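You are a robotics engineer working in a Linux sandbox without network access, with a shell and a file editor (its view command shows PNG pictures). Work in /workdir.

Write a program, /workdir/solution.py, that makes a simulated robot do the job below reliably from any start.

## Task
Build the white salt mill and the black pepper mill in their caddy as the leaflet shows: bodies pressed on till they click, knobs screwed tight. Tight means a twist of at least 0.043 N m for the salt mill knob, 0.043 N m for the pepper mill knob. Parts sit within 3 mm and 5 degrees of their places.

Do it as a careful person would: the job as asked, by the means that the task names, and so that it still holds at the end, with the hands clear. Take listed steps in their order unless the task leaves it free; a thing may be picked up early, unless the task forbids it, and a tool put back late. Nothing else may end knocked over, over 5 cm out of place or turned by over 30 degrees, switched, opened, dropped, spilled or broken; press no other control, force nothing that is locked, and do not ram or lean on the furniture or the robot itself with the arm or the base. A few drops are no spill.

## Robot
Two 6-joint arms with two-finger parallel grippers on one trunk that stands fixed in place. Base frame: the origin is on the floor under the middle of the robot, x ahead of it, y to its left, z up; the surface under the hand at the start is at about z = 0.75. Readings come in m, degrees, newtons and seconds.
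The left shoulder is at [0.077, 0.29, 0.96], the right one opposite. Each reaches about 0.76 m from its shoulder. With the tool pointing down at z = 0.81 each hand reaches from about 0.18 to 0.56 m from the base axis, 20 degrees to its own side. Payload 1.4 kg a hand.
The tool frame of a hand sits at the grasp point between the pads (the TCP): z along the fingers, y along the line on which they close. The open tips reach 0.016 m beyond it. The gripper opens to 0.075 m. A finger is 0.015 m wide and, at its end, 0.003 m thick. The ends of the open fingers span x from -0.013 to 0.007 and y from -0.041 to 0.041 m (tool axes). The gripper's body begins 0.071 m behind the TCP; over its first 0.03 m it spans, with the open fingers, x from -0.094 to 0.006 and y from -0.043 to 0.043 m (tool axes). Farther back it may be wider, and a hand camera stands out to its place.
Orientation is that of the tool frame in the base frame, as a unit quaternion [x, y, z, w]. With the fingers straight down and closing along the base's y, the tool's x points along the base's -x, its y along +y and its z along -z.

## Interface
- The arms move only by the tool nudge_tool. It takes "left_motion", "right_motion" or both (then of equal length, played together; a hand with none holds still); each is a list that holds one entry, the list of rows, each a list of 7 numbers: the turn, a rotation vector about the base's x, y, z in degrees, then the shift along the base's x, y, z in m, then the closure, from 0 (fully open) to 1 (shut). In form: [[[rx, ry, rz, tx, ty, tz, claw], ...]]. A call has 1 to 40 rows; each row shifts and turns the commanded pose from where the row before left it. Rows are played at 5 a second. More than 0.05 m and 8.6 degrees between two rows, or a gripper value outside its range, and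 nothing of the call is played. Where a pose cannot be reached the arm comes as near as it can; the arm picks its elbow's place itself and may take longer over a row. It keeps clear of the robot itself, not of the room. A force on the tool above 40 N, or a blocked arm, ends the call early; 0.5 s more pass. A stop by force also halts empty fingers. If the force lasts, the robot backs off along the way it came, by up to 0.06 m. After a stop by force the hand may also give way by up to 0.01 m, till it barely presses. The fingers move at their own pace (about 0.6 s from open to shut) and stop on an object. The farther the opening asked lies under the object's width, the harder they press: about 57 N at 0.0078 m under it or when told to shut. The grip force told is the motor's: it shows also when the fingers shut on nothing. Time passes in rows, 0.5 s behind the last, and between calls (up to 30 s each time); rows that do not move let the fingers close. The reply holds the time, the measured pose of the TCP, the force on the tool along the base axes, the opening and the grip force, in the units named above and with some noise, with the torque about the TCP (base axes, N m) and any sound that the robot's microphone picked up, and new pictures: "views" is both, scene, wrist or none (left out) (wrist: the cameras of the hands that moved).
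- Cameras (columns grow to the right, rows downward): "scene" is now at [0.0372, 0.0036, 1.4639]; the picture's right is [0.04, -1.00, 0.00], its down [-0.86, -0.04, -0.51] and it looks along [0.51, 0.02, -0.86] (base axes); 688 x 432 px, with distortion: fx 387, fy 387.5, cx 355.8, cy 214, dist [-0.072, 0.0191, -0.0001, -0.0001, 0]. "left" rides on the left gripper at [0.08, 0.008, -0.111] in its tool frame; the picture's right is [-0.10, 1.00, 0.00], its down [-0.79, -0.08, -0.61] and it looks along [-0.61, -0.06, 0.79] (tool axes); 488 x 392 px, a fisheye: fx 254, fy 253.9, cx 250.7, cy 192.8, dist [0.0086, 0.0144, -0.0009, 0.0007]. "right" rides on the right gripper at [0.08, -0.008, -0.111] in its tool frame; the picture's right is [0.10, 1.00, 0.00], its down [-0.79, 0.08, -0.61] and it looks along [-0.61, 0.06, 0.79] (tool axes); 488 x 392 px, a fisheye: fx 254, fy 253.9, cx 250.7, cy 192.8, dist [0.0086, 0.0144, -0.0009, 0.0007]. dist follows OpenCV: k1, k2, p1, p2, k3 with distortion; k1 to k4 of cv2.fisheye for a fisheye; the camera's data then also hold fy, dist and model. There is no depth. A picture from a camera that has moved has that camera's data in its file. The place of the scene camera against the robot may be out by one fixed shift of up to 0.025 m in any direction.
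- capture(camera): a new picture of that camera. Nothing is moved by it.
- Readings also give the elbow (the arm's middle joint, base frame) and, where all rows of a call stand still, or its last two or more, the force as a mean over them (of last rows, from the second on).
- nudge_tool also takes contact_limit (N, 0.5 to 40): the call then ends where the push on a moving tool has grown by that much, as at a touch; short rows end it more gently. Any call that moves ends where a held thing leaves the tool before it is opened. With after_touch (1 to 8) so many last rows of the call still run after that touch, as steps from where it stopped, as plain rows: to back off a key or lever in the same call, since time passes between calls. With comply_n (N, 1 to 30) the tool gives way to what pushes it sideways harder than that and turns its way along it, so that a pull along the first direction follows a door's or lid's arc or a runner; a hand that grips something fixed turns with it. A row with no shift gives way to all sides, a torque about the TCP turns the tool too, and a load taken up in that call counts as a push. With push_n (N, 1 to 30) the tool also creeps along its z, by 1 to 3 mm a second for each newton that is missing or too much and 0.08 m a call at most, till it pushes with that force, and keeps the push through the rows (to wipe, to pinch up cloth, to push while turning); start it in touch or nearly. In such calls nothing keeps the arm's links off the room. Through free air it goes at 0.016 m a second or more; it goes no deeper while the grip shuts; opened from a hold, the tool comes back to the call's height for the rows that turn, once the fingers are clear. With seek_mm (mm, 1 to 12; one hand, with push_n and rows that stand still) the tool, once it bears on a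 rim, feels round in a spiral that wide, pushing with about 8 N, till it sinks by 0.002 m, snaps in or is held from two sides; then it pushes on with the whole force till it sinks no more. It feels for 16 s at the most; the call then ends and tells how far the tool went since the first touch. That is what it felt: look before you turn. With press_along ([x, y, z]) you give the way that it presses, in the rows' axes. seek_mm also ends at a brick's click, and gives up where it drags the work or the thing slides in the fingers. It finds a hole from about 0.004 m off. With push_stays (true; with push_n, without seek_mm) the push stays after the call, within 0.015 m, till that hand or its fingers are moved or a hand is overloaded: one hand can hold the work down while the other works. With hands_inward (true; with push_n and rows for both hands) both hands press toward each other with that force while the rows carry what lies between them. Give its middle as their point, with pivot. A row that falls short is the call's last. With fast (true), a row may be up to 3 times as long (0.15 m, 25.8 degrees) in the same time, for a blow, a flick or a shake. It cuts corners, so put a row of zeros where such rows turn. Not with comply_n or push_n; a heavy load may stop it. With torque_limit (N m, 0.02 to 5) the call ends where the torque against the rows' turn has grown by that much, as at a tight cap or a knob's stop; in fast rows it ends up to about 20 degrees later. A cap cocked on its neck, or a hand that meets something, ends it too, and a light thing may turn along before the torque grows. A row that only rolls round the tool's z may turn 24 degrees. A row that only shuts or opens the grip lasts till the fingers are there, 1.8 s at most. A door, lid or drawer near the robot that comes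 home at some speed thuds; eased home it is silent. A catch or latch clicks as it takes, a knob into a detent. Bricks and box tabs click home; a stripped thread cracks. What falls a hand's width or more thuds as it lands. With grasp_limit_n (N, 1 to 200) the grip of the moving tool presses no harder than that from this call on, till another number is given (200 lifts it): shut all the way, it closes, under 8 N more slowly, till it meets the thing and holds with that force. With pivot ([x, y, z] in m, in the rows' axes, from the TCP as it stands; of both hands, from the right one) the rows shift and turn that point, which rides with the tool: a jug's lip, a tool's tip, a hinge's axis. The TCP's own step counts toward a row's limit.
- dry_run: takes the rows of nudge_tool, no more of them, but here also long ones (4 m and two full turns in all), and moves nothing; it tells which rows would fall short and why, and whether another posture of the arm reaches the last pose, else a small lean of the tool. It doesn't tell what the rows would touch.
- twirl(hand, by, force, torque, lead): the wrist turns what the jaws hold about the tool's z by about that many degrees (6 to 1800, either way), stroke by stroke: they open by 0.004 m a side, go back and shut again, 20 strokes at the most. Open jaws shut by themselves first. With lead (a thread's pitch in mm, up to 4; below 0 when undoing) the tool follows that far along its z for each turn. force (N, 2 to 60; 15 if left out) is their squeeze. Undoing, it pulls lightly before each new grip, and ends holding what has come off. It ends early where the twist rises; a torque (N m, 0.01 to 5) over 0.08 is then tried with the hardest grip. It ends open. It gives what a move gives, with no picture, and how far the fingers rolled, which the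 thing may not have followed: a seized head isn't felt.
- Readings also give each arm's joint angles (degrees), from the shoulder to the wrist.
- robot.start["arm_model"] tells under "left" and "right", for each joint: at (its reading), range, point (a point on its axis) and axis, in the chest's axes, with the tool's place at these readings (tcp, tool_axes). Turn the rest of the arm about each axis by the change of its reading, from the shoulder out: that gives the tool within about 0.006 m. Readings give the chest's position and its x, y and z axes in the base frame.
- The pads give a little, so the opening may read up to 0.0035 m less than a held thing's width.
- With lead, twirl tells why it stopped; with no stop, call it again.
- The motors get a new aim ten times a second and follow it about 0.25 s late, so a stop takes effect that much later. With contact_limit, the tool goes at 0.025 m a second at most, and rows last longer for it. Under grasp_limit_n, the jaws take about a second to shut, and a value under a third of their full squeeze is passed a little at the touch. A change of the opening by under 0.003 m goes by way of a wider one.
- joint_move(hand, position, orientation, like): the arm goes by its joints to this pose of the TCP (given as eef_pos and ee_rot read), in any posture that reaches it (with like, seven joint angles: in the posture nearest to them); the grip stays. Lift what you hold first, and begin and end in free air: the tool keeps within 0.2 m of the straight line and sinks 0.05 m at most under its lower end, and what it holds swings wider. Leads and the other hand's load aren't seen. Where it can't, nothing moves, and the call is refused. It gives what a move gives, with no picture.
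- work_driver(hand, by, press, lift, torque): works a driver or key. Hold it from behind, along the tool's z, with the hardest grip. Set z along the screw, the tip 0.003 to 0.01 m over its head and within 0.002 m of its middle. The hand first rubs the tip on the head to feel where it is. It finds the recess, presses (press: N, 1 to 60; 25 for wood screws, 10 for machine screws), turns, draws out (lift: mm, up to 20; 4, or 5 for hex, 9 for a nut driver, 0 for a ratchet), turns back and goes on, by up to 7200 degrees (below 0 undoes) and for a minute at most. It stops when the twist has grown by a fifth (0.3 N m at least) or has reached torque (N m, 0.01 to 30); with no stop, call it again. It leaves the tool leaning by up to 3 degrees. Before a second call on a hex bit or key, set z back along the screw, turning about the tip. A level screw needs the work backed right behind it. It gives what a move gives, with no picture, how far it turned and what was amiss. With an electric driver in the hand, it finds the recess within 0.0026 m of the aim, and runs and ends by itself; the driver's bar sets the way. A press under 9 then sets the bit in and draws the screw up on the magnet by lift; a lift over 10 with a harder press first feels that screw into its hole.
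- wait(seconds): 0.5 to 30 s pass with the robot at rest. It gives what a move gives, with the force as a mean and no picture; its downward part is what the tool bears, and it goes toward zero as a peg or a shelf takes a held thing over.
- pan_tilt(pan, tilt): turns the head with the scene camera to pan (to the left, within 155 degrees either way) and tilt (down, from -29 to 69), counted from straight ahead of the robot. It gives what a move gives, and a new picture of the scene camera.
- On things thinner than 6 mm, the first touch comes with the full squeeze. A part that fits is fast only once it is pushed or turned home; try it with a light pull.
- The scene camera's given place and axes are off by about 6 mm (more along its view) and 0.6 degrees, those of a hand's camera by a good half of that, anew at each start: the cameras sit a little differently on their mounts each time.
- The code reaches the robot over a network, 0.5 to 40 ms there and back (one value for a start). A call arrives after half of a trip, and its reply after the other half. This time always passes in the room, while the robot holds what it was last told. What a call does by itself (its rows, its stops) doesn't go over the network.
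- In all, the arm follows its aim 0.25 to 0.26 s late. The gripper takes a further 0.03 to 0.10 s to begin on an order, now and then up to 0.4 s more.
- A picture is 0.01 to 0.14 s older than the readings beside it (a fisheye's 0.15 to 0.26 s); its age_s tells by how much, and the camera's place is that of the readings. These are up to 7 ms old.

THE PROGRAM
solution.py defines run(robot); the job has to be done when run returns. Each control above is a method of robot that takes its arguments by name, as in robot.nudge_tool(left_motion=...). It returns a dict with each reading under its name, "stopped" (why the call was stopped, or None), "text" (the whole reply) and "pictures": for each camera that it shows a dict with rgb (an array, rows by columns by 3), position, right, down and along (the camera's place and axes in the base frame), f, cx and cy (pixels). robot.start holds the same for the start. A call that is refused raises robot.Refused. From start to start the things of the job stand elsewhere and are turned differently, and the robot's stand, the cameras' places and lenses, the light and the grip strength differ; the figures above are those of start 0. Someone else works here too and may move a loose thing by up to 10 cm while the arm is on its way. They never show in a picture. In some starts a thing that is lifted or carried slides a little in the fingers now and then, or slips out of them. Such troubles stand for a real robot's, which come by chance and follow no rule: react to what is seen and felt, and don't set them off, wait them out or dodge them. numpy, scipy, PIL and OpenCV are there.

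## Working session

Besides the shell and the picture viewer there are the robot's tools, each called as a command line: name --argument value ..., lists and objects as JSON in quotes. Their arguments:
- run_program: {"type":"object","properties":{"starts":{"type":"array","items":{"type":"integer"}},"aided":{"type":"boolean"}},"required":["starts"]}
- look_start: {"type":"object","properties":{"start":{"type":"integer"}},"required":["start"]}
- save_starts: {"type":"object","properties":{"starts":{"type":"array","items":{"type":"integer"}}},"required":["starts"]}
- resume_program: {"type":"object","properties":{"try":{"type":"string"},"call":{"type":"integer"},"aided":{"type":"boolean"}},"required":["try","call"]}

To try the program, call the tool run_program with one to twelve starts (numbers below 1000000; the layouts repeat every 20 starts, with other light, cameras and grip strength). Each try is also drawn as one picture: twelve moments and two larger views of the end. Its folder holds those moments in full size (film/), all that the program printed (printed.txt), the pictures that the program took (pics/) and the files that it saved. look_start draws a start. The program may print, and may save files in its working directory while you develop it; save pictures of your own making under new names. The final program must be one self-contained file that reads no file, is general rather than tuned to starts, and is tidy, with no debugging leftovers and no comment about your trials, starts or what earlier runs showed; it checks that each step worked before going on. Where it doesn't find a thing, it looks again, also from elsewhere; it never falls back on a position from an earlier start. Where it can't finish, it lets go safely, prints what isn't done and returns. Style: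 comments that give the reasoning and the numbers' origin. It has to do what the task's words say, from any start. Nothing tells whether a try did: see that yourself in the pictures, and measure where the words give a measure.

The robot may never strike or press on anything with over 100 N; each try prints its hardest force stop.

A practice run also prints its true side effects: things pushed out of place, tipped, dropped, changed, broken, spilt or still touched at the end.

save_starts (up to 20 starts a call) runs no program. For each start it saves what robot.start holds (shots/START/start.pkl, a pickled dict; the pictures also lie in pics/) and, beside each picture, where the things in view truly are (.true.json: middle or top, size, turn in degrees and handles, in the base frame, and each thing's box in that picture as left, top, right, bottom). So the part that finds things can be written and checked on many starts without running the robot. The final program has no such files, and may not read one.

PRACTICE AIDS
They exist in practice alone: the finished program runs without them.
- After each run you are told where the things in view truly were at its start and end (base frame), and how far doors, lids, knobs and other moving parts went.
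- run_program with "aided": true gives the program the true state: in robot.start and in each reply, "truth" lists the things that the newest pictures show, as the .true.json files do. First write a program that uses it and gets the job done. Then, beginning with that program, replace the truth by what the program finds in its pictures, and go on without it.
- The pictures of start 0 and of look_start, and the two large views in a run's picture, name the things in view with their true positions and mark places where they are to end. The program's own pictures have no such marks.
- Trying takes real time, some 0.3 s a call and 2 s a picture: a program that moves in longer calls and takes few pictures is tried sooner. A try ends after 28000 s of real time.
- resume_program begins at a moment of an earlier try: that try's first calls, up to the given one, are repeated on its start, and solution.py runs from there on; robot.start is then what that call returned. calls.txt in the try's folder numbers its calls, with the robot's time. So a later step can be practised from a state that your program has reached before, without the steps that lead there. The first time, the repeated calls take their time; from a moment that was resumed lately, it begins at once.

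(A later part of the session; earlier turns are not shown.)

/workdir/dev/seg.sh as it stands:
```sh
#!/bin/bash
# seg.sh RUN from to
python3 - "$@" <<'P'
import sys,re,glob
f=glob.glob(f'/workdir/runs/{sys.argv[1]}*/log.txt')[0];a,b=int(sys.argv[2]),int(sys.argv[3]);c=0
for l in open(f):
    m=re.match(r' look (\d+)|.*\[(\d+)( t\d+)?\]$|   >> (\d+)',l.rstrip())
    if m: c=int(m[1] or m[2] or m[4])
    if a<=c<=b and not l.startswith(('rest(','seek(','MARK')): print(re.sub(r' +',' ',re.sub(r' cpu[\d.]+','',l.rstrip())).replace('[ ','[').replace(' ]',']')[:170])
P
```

```bash
cd /workdir; dev/seg.sh 025_start141 150 200 | cut -c1-160 | grep -v "^let_go\|^fetch\|^take\|^withdraw"; dev/seg.sh 025_start141 226 262 | cut -c1-160 | grep -v "^let_go\|^fetch\|^take\|^withdraw\|^feel\|^nod"
```

```text
 look 150 l [-0.6 -0.8 -1.2] [0.1 0.1 -0.2] lag1.2 w46.0 sbo:81 | salt body err [-2. -2.3 0.5] tilt 1/0.6 inhand [14.4 2.6 35.5] rel [-1. 0. 82.5]
enter(left) [150 t418]
 look 151 l [0.4 -0.1 0.2] [-0.1 0. -0.] lag0.7 w46.0 sri:33 sbo:82 | salt body err [-2.5 -2.5 0.2] tilt 0/0.3 inhand [14. 3.1 35.4] rel [0. 2. 36.5]
 steer 3 [-0.3 0.4 -1.4] [-0.2 0.2 0.5]
nod(left) [154 t425]
 look 155 l [0.3 0.4 -0.3] [0. 0. 0.] lag-0.1 w46.0 sbo:77 | salt body err [-2.7 -1.9 -0.] tilt 1/1.4 inhand [13.4 2.7 35.5] rel [0. 1. 20.5]
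 look 156 l [0.3 0.1 -1.] [0. 0.1 0.] lag0.7 w46.0 sbo:70 | salt body err [-2.5 -2.4 0.5] tilt 0/0.2 inhand [14.1 3. 35.7] rel [0. 0. 13.5]
press(left) [156 t429]
 >> 157 None ['heard: snap']
leave(left) [157 t431]
 look 159 l [0.1 -0.1 -0.5] [0. -0. 0.] lag0.7 w58.2 sbo:84 | salt body err [-2.8 -2.7 0.1] tilt 0/0.0 rel [0. 0. 12.5]
 done fit cpu 9
fit(pepper body) [159 t436]
surround right pepper body lean 10 yaw 7 [159]
 look 161 r [-0.1 -0.6 0.1] [-0. 0. -0.1] lag0.3 w67.9 pbo:76 | pepper body err [-2.6 -2.9 0.] tilt 0/0.0
 look 162 r [-0.2 0.1 -0.4] [0.1 0. -0.] lag0.3 w67.9 pbo:75 | pepper body err [-2.6 -2.9 0.] tilt 0/0.0
 steer 3 [0.5 -0.3 1.] [0.1 0.1 -0.4]
 look 167 r [-0.4 0.5 -0.6] [0. 0.1 0.1] lag0.6 w46.1 pbo:30 | pepper body err [-1.2 -1.9 6.1] tilt 1/1.4 inhand [3.4 1.5 44.3]
carry(right) [167 t454]
 SLIDE pepper body [0. 0. 0.] [0. 0. 0.]
 look 168 r [-0.4 -0.2 -0.3] [-0.1 0.1 0.1] lag0.3 w46.0 pbo:37 | pepper body err [-1.3 -1.1 4.5] tilt 2/0.4 inhand [2.6 -0.4 44.4] rel [1. -1. 144.5]
 steer 2 [0.9 -0.1 -0.1] [-0.2 0.7 -0.]
 SLIDE pepper body [-1.3 -0. 8.3] [-0. -2. -0.]
 look 171 r [0.4 0.2 0.1] [0. -0.1 0.] lag0.4 w46.0 psh:26 pbo:70 | pepper body err [-0.4 -0.4 -2.5] tilt 2/2.7 inhand [3.1 -0.2 43.6] rel [-3. -2. 80.5]
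enter(right) [171 t465]
 look 172 r [-0.2 -0.5 -0.2] [-0.1 0.1 -0.] lag0.1 w46.0 pbo:64 | pepper body err [0.1 -0.9 -2.1] tilt 1/0.3 inhand [3.6 0.4 43.8] rel [-3. -2. 38.5]
 steer 1 [-0. 0.1 -0.9] [-0. -0.1 -0.7]
nod(right) [173 t471]
 look 174 r [-0.1 -0.3 -0.1] [-0. 0. -0.] lag0.8 w46.0 pfo:33 pbo:62 | pepper body err [-0.8 -1.7 -1.9] tilt 1/1.5 inhand [2.7 0.8 43.9] rel [-3. -1. 29.5]
feel(right) [174 t472]
 look 175 r [-0. 0. -0.1] [0. 0. -0.1] lag0.1 w46.0 pbo:65 | pepper body err [-2.2 -0.8 -1.8] tilt 0/0.6 inhand [1.8 -0.6 44.] rel [-2. -3. 29.5]
feel(right) [175 t478]
 look 176 r [0. -0.1 -0.1] [-0. -0. -0.] lag0.4 w46.0 pbo:67 | pepper body err [-2.2 -0.8 -1.5] tilt 1/0.5 inhand [1.9 -0.6 44.2] rel [-2. -3. 29.5]
feel(right) [176 t483]
 look 177 r [0.3 0.2 0.1] [0. -0.1 0.1] lag0.0 w46.0 pbo:67 | pepper body err [-1.3 -1.7 -1.3] tilt 1/0.7 inhand [2.5 0.6 44.2] rel [-1. -3. 29.5]
nod(right) [177 t488]
 look 178 r [-0.1 -0.3 -0.1] [-0.1 0. 0.] lag0.0 w46.0 pri:35 pbo:60 | pepper body err [-1.9 -1.9 -1.5] tilt 3/2.4 inhand [1.8 0.5 44.1] rel [3. 0. 41.5]
 steer 3 [-0.1 -0.1 0.3] [0.8 -0.9 0.6]
nod(right) [181 t495]
 look 182 r [-0. 0.2 0.1] [0.1 0. -0.1] lag0.8 w46.0 pbo:66 | pepper body err [-1.7 -1.4 -1.9] tilt 0/0.4 inhand [2.3 0.1 43.5] rel [-4. -2. 29.5]
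feel(right) [182 t497]
 look 183 r [-0.5 -0.8 -0.5] [-0.1 0.1 -0.1] lag0.2 w46.0 pbo:68 | pepper body err [-2.5 -1.4 -1.3] tilt 1/0.7 inhand [1.6 -0.2 44.1] rel [-2. -4. 29.5]
feel(right) [183 t502]
 SLIDE pepper body [0. 0. 0.] [0. 0. 0.]
 look 184 r [-0. 0.2 -0.] [0. 0. 0.] lag0.3 w46.0 pbo:68 | pepper body err [-3.5 -2.1 0.1] tilt 1/0.8 inhand [0.6 0.1 44.7] rel [-2. -2. 27.5]
feel(right) [184 t507]
 SLIDE pepper body [-8.4 0. -0.4] [0. -6. -0.]
 look 185 r [-0.7 -0.1 -0.6] [-0. 0.2 0.] lag0.5 w45.9 pbo:57 | pepper body err [-2.1 -2.3 -1.6] tilt 4/5.1 inhand [-3.1 1. 43.5] rel [0. -2. 28.5]
nod(right) [185 t512]
 MOVED pepper ring 185 186 [299. -101. 783.] [301. -100. 788.] tilt 0 18
 look 186 r [0.6 -0.2 0.3] [-0. -0.2 -0.1] lag0.2 w45.9 pbo:59 | pepper body err [-1.5 -2.4 -1.1] tilt 7/7.3 inhand [-2.6 1.4 44.3] rel [3. 1. 40.5]
 MOVED pepper ring 186 187 [301. -100. 788.] [299. -101. 783.] tilt 18 0
 steer 4 [0.5 0.2 0.3] [-0.1 -1.1 0.8]
nod(right) [190 t521]
 look 191 r [-0. -0.2 0.3] [-0.1 -0. -0.1] lag0.7 w46.0 pbo:44 | pepper body err [-3. -3.2 -1.4] tilt 1/1.6 inhand [-4.1 1.5 43.4] rel [-4. -2. 29.5]
feel(right) [191 t523]
 look 192 r [-0.1 -0.3 -0.2] [-0.1 0. -0.1] lag0.7 w45.8 pbo:53 | pepper body err [-3.3 -3. -0.4] tilt 2/0.5 inhand [-4.2 1.3 44.3] rel [-2. 0. 29.5]
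feel(right) [192 t528]
 look 193 r [-0.2 -0.2 -0.2] [-0.1 0.1 -0.] lag0.2 w45.8 pbo:52 | pepper body err [-2.8 -2.2 -0.6] tilt 1/0.6 inhand [-3.5 0.8 44.1] rel [-1. -1. 26.5]
feel(right) [193 t533]
 look 194 r [-0.2 0. -0.2] [0. 0.1 -0.] lag0.2 w45.8 pbo:52 | pepper body err [-3.3 -3. -1.1] tilt 2/0.4 inhand [-4.1 1.3 43.5] rel [-1. -1. 28.5]
nod(right) [194 t538]
 look 195 r [0.2 0.2 0.1] [0. -0.1 0.] lag0.3 w45.8 pbo:53 | pepper body err [-2.9 -2.9 -1.3] tilt 4/2.1 inhand [-3.8 1.4 43.4] rel [3. 2. 40.5]
 steer 4 [0.1 -0.1 -0.7] [0.6 -0.4 3.4]
nod(right) [199 t546]
 look 200 r [0.1 0.7 0.5] [0.1 -0.1 0.1] lag1.1 w45.8 pbo:52 | pepper body err [-2.2 -3.2 -0.4] tilt 2/0.5 inhand [-3.3 1.7 44.1] rel [-4. -1. 29.5]
feel(right) [200 t548]
 look 226 r [-0.5 0.2 0.8] [0.1 -0. 0.2] lag0.1 w45.4 pbo:47 | pepper body err [-3.9 -3.5 0.3] tilt 5/2.6 inhand [-4.7 1.5 44.8] rel [3. 2. 165.5]
overview() [227 t646]
 audit ['caddy', 'holder', 'salt head', 'pepper head', 'salt knob', 'pepper knob'] missing []
fit(pepper body) [228 t647]
put_down(right) [228 t647]
carry(right) [228 t647]
 SLIDE pepper body [-4.2 -0. 0.9] [0. -3. -0.]
 look 229 r [-0. -0.3 0.1] [-0.1 0. -0.] lag0.1 w45.0 pbo:51 | pepper body err [1.9 -2.5 -1.6] tilt 3/3.0 inhand [-1.7 3. 43.7]
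 look 230 r [-0.2 -0.1 0.] [0. 0.1 -0.] lag0.5 w45.0 pbo:52 | pepper body err [1.3 -2.2 -1.9] tilt 4/0.4 inhand [-1.9 2.4 43.3]
 look 231 r [0.2 -0.4 0.2] [-0. 0. 0.] lag0.2 w45.0 pbo:52 | pepper body err [1. -1.8 -1.6] tilt 3/0.2 inhand [-1.8 1.9 43.5]
 look 233 r [5.9 0.6 0.2] [0.1 -0.1 0.1] lag0.2 w65.3 pbo:77 | pepper body err [3.6 -2.9 0.] tilt 0/0.0
surround right pepper body lean 15 yaw 7 [233]
 look 234 r [-0.1 -0.3 0.1] [0.1 0.1 0.] lag0.2 w68.2 pbo:66 | pepper body err [3.5 -2.9 0.] tilt 0/0.0
 look 235 r [-0.3 -0.3 0.1] [0. 0. -0.1] lag0.1 w68.2 pri:34 pbo:70 | pepper body err [3.5 -2.9 0.] tilt 0/0.0
 steer 2 [-0.4 -0.9 -0.4] [-0.2 0.3 0.2]
 look 239 r [-0.6 0.2 -0.2] [0. 0.1 0.2] lag0.3 w45.7 pbo:84 | pepper body err [3.2 -2.6 0.3] tilt 1/0.8 inhand [9.4 3.4 36.2]
carry(right) [239 t677]
 look 240 r [-0.3 0. 0.7] [0. -0. -0.] lag0.1 w45.7 pbo:82 | pepper body err [2.3 -1.8 0.] tilt 0/0.5 inhand [7.3 3.3 36.4] rel [-1. -1. 151.5]
 steer 2 [-0.1 0. -0.8] [-0.6 0.6 0.4]
 look 243 r [0.1 -0.1 0.2] [0. -0. -0.1] lag0.3 w45.7 pbo:82 | pepper body err [3. -2.2 -0.4] tilt 0/0.3 inhand [7.5 3.9 35.9] rel [-2. -1. 85.5]
enter(right) [243 t687]
 look 244 r [-0.1 -0.2 -0.3] [-0. 0.1 -0.1] lag0.3 w45.2 pbo:65 | pepper body err [2.8 -2.2 -0.7] tilt 0/0.3 inhand [7.2 3.8 35.6] rel [-1. 0. 38.5]
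 steer 4 [-1. -0.5 -0.5] [-0.3 0.1 0.6]
 look 249 r [0.5 -0.2 0.4] [-0. -0.1 -0.1] lag0.9 w45.2 pbo:68 | pepper body err [2.7 -2. -0.4] tilt 1/1.4 inhand [7.3 3.6 35.9] rel [0. 0. 29.5]
 SLIDE pepper body [1.2 0. -0.3] [-0. 1. -0.]
 look 250 r [-0.5 0.2 -0.4] [0. 0.1 0.1] lag0.3 w45.2 pfo:18 pbo:76 | pepper body err [2.8 -3.3 0.5] tilt 0/0.6 inhand [6.9 4.6 36.1] rel [-5. -2. 29.5]
 look 251 r [-0. -0.3 -0.3] [-0. 0. -0.1] lag0.5 w45.2 pbo:74 | pepper body err [1.6 -2.3 0.1] tilt 0/0.3 inhand [6.2 3.1 36.] rel [0. -2. 29.5]
 look 252 r [-0. -0.1 -0.] [-0. 0. -0.] lag0.5 w45.2 pbo:74 | pepper body err [2.9 -2.5 0.2] tilt 1/0.6 inhand [7.2 4.1 35.8] rel [-3. -3. 29.5]
 look 253 r [-0. 0. 0.] [-0. -0. 0.] lag0.3 w45.2 pbo:72 | pepper body err [2.8 -2.3 0.3] tilt 1/1.2 inhand [7.3 3.8 36.] rel [0. -1. 38.5]
 steer 4 [-1. -1.3 -0.1] [0.3 -0.3 -1.]
 look 258 r [0.1 0.5 0.4] [0.1 -0.1 0.1] lag1.0 w45.2 psh:37 pbo:76 | pepper body err [2.7 -2.5 -0.2] tilt 1/0.7 inhand [7. 3.9 35.5] rel [-2. -2. 29.5]
 look 259 r [-0.1 -0.2 -0.2] [-0. 0. -0.] lag0.3 w45.1 pbo:63 | pepper body err [2. -2.7 -0.1] tilt 0/0.6 inhand [6.4 3.6 35.8] rel [-3. -4. 29.5]
 look 260 r [-0.3 0.1 -0.2] [0. 0.1 0.] lag0.4 w45.0 pbo:73 | pepper body err [2.6 -2.1 0.] tilt 0/0.6 inhand [7.2 3.5 35.7] rel [-4. -3. 29.5]
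 look 261 r [0.1 -0.3 0.] [-0. -0. -0.] lag0.5 w45.5 pbo:70 | pepper body err [2.5 -1.1 -0.2] tilt 1/0.9 inhand [7.7 2.7 35.3] rel [-4. -7. 29.5]
 look 262 r [-0.1 -0.2 -0.1] [-0. 0. -0.] lag0.1 w45.5 pbo:67 | pepper body err [2.8 -1.7 0.] tilt 2/1.2 inhand [7.7 3.2 35.5] rel [-1. -4. 39.5]
 steer 2 [-0.5 -0.3 0.2] [0.9 -0.8 -1.9]
```

```bash
cd /workdir && wc -l src/*.py && cat src/p1_kin.py src/p2_shapes.py
```

```text
  127 src/p1_kin.py
  171 src/p2_shapes.py
  323 src/p3_view.py
  215 src/p4_arm.py
  131 src/p5_find.py
  235 src/p6_world.py
  164 src/p7_plan.py
  200 src/p8_hands.py
  404 src/p9_job.py
 1970 total
from collections import Counter, namedtuple
from functools import lru_cache
from itertools import product

import cv2
import numpy as np
from scipy.interpolate import PchipInterpolator
from scipy.spatial.transform import Rotation

MM, DEG = 0.001, np.pi / 180
UP = np.array([0.0, 0.0, 1.0])
TABLE = 0.75
SIDE = {"left": 1.0, "right": -1.0}


# ---------------------------------------------------------------- geometry

def unit(v):
    return v / np.maximum(np.linalg.norm(v, axis=-1, keepdims=True), 1e-12)


def skew(v):
    return np.array([[0, -v[2], v[1]], [v[2], 0, -v[0]], [-v[1], v[0], 0]])


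def turn(vector):
    """Rotation matrix of a rotation vector."""
    return cv2.Rodrigues(np.array(vector, float))[0]


def turn_vector(R):
    return Rotation.from_matrix(R).as_rotvec()


def turn_onto(a, b):
    """The least rotation that lays the unit vector a on b."""
    axis = np.cross(a, b)
    return turn(unit(axis) * np.arctan2(np.linalg.norm(axis), a @ b))


def rx(a):
    return turn([a, 0, 0])


def ry(a):
    return turn([0, a, 0])


def rz(a):
    return turn([0, 0, a])


def placed(cloud, p, R):
    """A cloud of points at one pose or at each of an array of poses."""
    return cloud @ np.swapaxes(R, -1, -2) + p[..., None, :]


def wrap(angle, period=2 * np.pi):
    return (angle + period / 2) % period - period / 2


# ---------------------------------------------------------------- the arm's chain

# Link lengths and joint ranges are those of robot.start["arm_model"]. Joint vectors here hold
# the six moving joints: swing, shoulder, elbow, wrist pitch, wrist yaw and roll.
UPPER_ARM, FOREARM, WRIST, HAND, CRANK = 0.264, (0.245, 0.06), 0.074, 0.1663, 0.044
LOWEST = np.array([-148, -88, -88, -178, -88, -118]) * DEG
HIGHEST = np.array([148, 118, 85, -2, 88, 118]) * DEG
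DOWN = np.diag([-1.0, 1.0, -1.0])


def shoulder(side):
    return np.array([0.06, 0.3 * side, 0.96])


def attitude(heading, lean):
    """Tool axes with the fingers down, their tips swung toward the heading by lean."""
    return rz(heading) @ ry(-lean) @ DOWN


def forward(side, q):
    """TCP, tool axes, and a point on and the direction of each joint's axis."""
    swing = rz(q[0])
    upper, fore, wrist = (swing @ ry(a) for a in np.cumsum(q[1:4]))
    hand = wrist @ rx(q[4])
    links = [shoulder(side), swing[:, 0] * 0.02, upper[:, 2] * UPPER_ARM,
             fore @ [FOREARM[0], 0, FOREARM[1]], -wrist[:, 2] * WRIST, np.zeros(3)]
    points = np.cumsum(links, axis=0)
    axes = np.array([UP, swing[:, 1], swing[:, 1], swing[:, 1], wrist[:, 0], hand[:, 2]])
    R = hand @ rz(q[5]) @ DOWN
    return points[5] + R @ [CRANK, 0, HAND], R, points, axes


def inverse(side, p, R):
    """Joint angles (elbow up) for a pose, or for arrays of poses; NaN beyond reach."""
    w = p - CRANK * R[..., 0] - HAND * R[..., 2] - shoulder(side)
    swing = np.arctan2(w[..., 1], w[..., 0])
    c, s = np.cos(swing)[..., None], np.sin(swing)[..., None]
    M = R @ DOWN
    ahead, across = c * M[..., 0, :] + s * M[..., 1, :], c * M[..., 1, :] - s * M[..., 0, :]
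    pitch = np.arctan2(ahead[..., 2], M[..., 2, 2])
    u = np.hypot(w[..., 0], w[..., 1]) - 0.02 + WRIST * np.sin(pitch)
    v = w[..., 2] + WRIST * np.cos(pitch)
    fore = np.hypot(*FOREARM)
    c = (u * u + v * v - UPPER_ARM ** 2 - fore ** 2) / (2 * UPPER_ARM * fore)
    bend = np.arccos(np.where(np.abs(c) < 1, c, np.nan))
    lift = np.arctan2(u, v) - np.arctan2(fore * np.sin(bend), UPPER_ARM + fore * c)
    elbow = bend - np.arctan2(*FOREARM)
    return np.stack([swing, lift, elbow, pitch - lift - elbow, -np.arcsin(np.clip(across[..., 2], -1, 1)),
                     np.arctan2(across[..., 0], across[..., 1])], axis=-1)


def leeway(q):
    """How far the joints are from their stops. A nearly straight elbow counts as a stop, and so
    does an arm so folded that its wrist nears its own shoulder."""
    room = np.minimum(q - np.maximum(LOWEST, [-9, -9, -64 * DEG, -9, -9, -9]), HIGHEST - q).min(axis=-1)
    return np.nan_to_num(np.minimum(room, 62 * DEG - q[..., 2] + q[..., 1]), nan=-1.0)


def weight_torques(p, R, points, axes):
    """Torque of gravity on each joint (N m), with rough link masses: only its trend matters."""
    middles = np.array([*((points[1:4] + points[2:5]) / 2), points[4] + R @ [0, 0, 0.03],
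                        points[4] + R @ [0.01, 0, 0.08]])
    pull = -9.81 * np.array([1.4, 1.0, 0.45, 0.35, 0.7])[:, None] * UP
    moments = np.einsum("jkx,jx->jk", np.cross(middles - points[:, None], pull), axes)
    return np.triu(moments, -1).sum(axis=1)


# ---------------------------------------------------------------- shapes

ANGLES = np.linspace(0, 2 * np.pi, 128, endpoint=False)
OUTWARD = np.c_[np.cos(ANGLES), np.sin(ANGLES), 0 * ANGLES]
ROUND = np.cross(UP, OUTWARD)


def circle(radius, z, centre=(0, 0), hole=False):
    """Rows of edge points: place, direction along the edge, direction out of the material."""
    return np.c_[OUTWARD * radius + [*centre, z], ROUND, -OUTWARD if hole else OUTWARD]


def line(a, b, out):
    n = max(2, int(np.linalg.norm(b - a) / MM))
    return np.c_[a + (b - a) * ((np.arange(n) + 0.5) / n)[:, None], np.tile(np.r_[unit(b - a), out], (n, 1))]


class Turned:
    """A turned part, from (radius, height) points in mm: smooth walls, sharp rims and its bore."""

    def __init__(self, walls, rims=(), holes=(), bore=((0, 0),)):
        self.walls = []
        for wall in walls:
            wall = np.array(wall) * MM
            along = np.r_[0, np.cumsum(np.linalg.norm(np.diff(wall, axis=0), axis=1))]
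            curve = PchipInterpolator(along, wall)
            s = np.linspace(0, along[-1], max(3, int(along[-1] / (0.7 * MM))))
            self.walls.append(np.c_[curve(s), unit(curve(s, 1))[:, ::-1] * [1, -1]])
        self.profile, self.bore = np.vstack(self.walls)[:, :2], np.array(bore) * MM
        self.radius, self.height = self.profile.max(axis=0)
        self.rims = [circle(r * MM, z * MM) for r, z in rims] + [circle(r * MM, z * MM, hole=True) for r, z in holes]
        self.cloud = np.unique(np.vstack(self.pieces()), axis=0)

    def pieces(self, least=0.0):
        """Convex slices about 11 mm thick, none thinner than the radius least."""
        cuts = [wall[np.linspace(0, len(wall) - 1, len(wall) // 16 + 2).astype(int), :2] for wall in self.walls]
        return [np.vstack([OUTWARD[::8] * max(r, least) + UP * z for r, z in pair])
                for wall in cuts for pair in zip(wall, wall[1:])]

    def radius_at(self, z):
        return np.interp(z, self.profile[:, 1], self.profile[:, 0])

    def inside(self, X, skin=0.2 * MM):
        r, z = np.hypot(X[..., 0], X[..., 1]), X[..., 2]
        bore = np.interp(z, self.bore[:, 1], self.bore[:, 0])
        return (z > skin) & (z < self.height - skin) & (r < self.radius_at(z) - skin) & (r > bore + skin)

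    def edges(self, eye):
        """The rims, and the points where the line of sight from eye grazes a wall."""
        rows = list(self.rims)
        far, bearing = np.hypot(eye[0], eye[1]) + 1e-9, np.arctan2(eye[1], eye[0])
        for wall in self.walls:
            graze = wall[:, 0] - wall[:, 3] * (eye[2] - wall[:, 1]) / np.maximum(wall[:, 2], 1e-3)
            seen = np.abs(graze) < far
            spread = np.arccos(graze[seen] / far)
            gap = far * np.cos(ANGLES - bearing)[:, None] - graze
            j, i = np.nonzero(gap[:, :-1] * gap[:, 1:] < 0)
            share = (gap[j, i] / (gap[j, i] - gap[j, i + 1]))[:, None]
            w = np.vstack([wall[seen], wall[seen], wall[i] * (1 - share) + wall[i + 1] * share])
            a = np.r_[bearing + spread, bearing - spread, ANGLES[j]]
            out = np.c_[np.cos(a), np.sin(a), 0 * a]
            X, normal = out * w[:, :1] + UP * w[:, 1:2], out * w[:, 2:3] + UP * w[:, 3:4]
            rows.append(np.c_[X, unit(np.cross(normal, eye - X)), normal])
        return np.vstack(rows)


class Slab:
    """A block with round wells that stands on low pads, in mm."""

    def __init__(self, size, pads=0, wells=(), well_radius=0, well_depth=0):
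        self.half, self.height = np.array(size[:2]) * MM / 2, size[2] * MM
        self.radius = np.hypot(*self.half)
        self.wells = np.reshape(wells, (-1, 2)) * MM
        self.well_radius, self.floor = well_radius * MM, self.height - well_depth * MM
        corners = [np.r_[self.half * k, 0] for k in ((1, 1), (-1, 1), (-1, -1), (1, -1))]
        low, top, rows = UP * pads * MM, UP * self.height, []
        self.cloud = np.array([corner + z for corner in corners for z in (low, top)])
        for a, b in zip(corners, corners[1:] + corners[:1]):
            rows += [line(a + low, b + low, unit(a + b)), line(a + top, b + top, unit(a + b)), line(a + low, a + top, unit(a))]
        self.rows = np.vstack(rows + [circle(self.well_radius, self.height, w, hole=True) for w in self.wells])

    def pieces(self, least=0.0):
        return [self.cloud]

    def inside(self, X, skin=0.2 * MM):
        solid = (np.abs(X[..., :2]) < self.half - skin).all(-1) & (X[..., 2] > skin) & (X[..., 2] < self.height - skin)
        for well in self.wells:
            solid &= (np.linalg.norm(X[..., :2] - well, axis=-1) > self.well_radius + skin) | (X[..., 2] < self.floor)
        return solid

    def edges(self, eye):
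        return self.rows


# The kit's sizes, as its outlines in the hands' pictures give them.
SHAPES = {
    "foot": Turned([[(26.1, 1), (26.1, 11.9)], [(19, 11.9), (19, 16.3), (18, 19)]],
                   [(26.1, 1), (26.1, 11.9), (18, 19), (8.1, 14)], [(14.9, 19), (4.9, 14)], [(0, 13.3), (14.9, 13.4)]),
    "ring": Turned([[(13.9, 0), (13.9, 3.8)], [(18.5, 3.8), (18.5, 13.9)]],
                   [(13.9, 0), (18.5, 3.8), (18.5, 13.9)], [(11.6, 13.9)], [(11.6, 0)]),
    "knob": Turned([[(9.5, 0), (9.9, 4), (9.9, 10), (8.7, 14), (8.2, 14.9)], [(8.2, 14.9), (1, 17.2)]],
                   [(9.5, 0), (8.2, 14.9)]),
    "spring": Turned([[(6.15, 0), (6.15, 15.4)]], [(6.15, 0), (6.15, 15.4)]),
    "head": Turned([[(13.6, 0), (13.6, 6)], [(23.4, 7.8), (23.6, 9), (24, 15), (23.15, 22), (20.2, 28.2)],
                    [(20.2, 28.2), (14, 32), (8, 34)]], [(13.6, 0), (23.4, 7.8), (20.2, 28.2)]),
    "body": Turned([[(26, 0), (26, 10), (25, 18), (22.65, 27), (21.1, 36), (20.2, 50), (21, 63), (23.1, 76), (23.1, 88)]],
                   [(26, 0), (23.1, 88)], [(14.65, 88)], [(14.65, 0)]),
    "shaft": Turned([[(3.6, 0), (3.6, 10)], [(11.2, 10.1), (6.6, 23.8)], [(2.95, 23.8), (2.95, 122)], [(2.3, 122), (2.3, 133.7)]],
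                    [(11.2, 10.1), (6.6, 23.8), (2.3, 133.7)]),
    "caddy": Slab((168, 83.6, 17.8), 1.8, [(-43, 4), (43, 4)], 27.7, 7.4),
    "holder": Slab((110, 48, 11.1)),
}

# For each part, in the leaflet's order, in mm: the height of its lower end over the foot's when
# it is home, and when it is first lined up (all from the ring on pass the shaft's tip); the
# height of the fingertips on it; and its width there. Then the grip's force in N.
Part = namedtuple("Part", "seat high grip width force")
PARTS = {kind: Part(*np.array(sizes[:4]) * MM, sizes[4]) for kind, sizes in {
    "foot": (0, 35, 8, 52, 30), "shaft": (4.6, 45, 58, 5, 60), "ring": (15.5, 152, 6.5, 37, 30),
    "spring": (28.6, 154, 5, 12.5, 15), "body": (12, 152, 66, 46, 50), "head": (94.3, 158, 10.5, 48, 40),
    "knob": (128.5, 158, 4.5, 19.5, 25)}.items()}
TIP = PARTS["shaft"].seat + SHAPES["shaft"].height

# A finger's outline as its own camera sees it, from the back edge round the tip to the outer
# edge: tool x, distance outward from the pad, tool z, in mm.
FINGER = np.array([(-32.3, 0, -21.6), (-6.5, 0, 14.1), (5.5, 0, 14.7), (6.8, 2.2, 13.6), (7.5, 6.6, -14.3),
                   (9.6, 20.6, -53.8)]) * MM
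FINGER_ROOT = np.array([(-60, 0, -62), (10, 0, -66), (10, 23, -64), (10, 23, -72), (-60, 23, -72)]) * MM


def finger_points(outline, opening, side):
    return (outline + [0, opening / 2, 0]) * [1, side, 1]


class Fingers:
    """The edges of both fingers in the tool frame."""

    def __init__(self, opening):
        rows = []
        for side in (-1, 1):
            corners = finger_points(FINGER, opening, side)
            rows += [line(a, b, unit(a + b - 2 * corners.mean(axis=0))) for a, b in zip(corners, corners[1:])]
        self.rows = np.vstack(rows)

    def edges(self, eye):
        return self.rows


def box(x0, x1, y0, y1, z0, z1, gap):
    """Points about gap apart on the faces of a box given in mm."""
    X = np.stack(np.meshgrid(*(np.linspace(a, b, int((b - a) / gap) + 2)
                               for a, b in ((x0, x1), (y0, y1), (z0, z1)))), axis=-1).reshape(-1, 3)
    return X[((X == X.min(axis=0)) | (X == X.max(axis=0))).any(axis=1)] * MM


BALL = unit(box(-1, 1, -1, 1, -1, 1, 1))


def hand_pieces(opening):
    """The hand as convex sets of points in the tool frame: fingers, body, motor and camera."""
    slices = [box(np.interp(-z, (-15, 74), (-7, -70)), 8, 0, np.interp(-z, (-15, 14, 54, 74), (3, 7, 21, 23)), z, z, 11)
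              for z in (15, 9, 2, -6, -14, -24, -34, -44, -54, -64, -74)]
    fingers = [finger_points(np.vstack(pair), opening, side) for pair in zip(slices, slices[1:]) for side in (-1, 1)]
    return fingers + [box(-94, 8, -43, 43, -101, -71, 13), box(-74, -14, -30, 30, -205, -110, 22),
                      box(66, 96, -22, 22, -135, -102, 16), box(10, 66, -8, 8, -150, -120, 20)]


@lru_cache(64)
def hand_cloud(opening):
    return np.unique(np.vstack(hand_pieces(opening)), axis=0)
```

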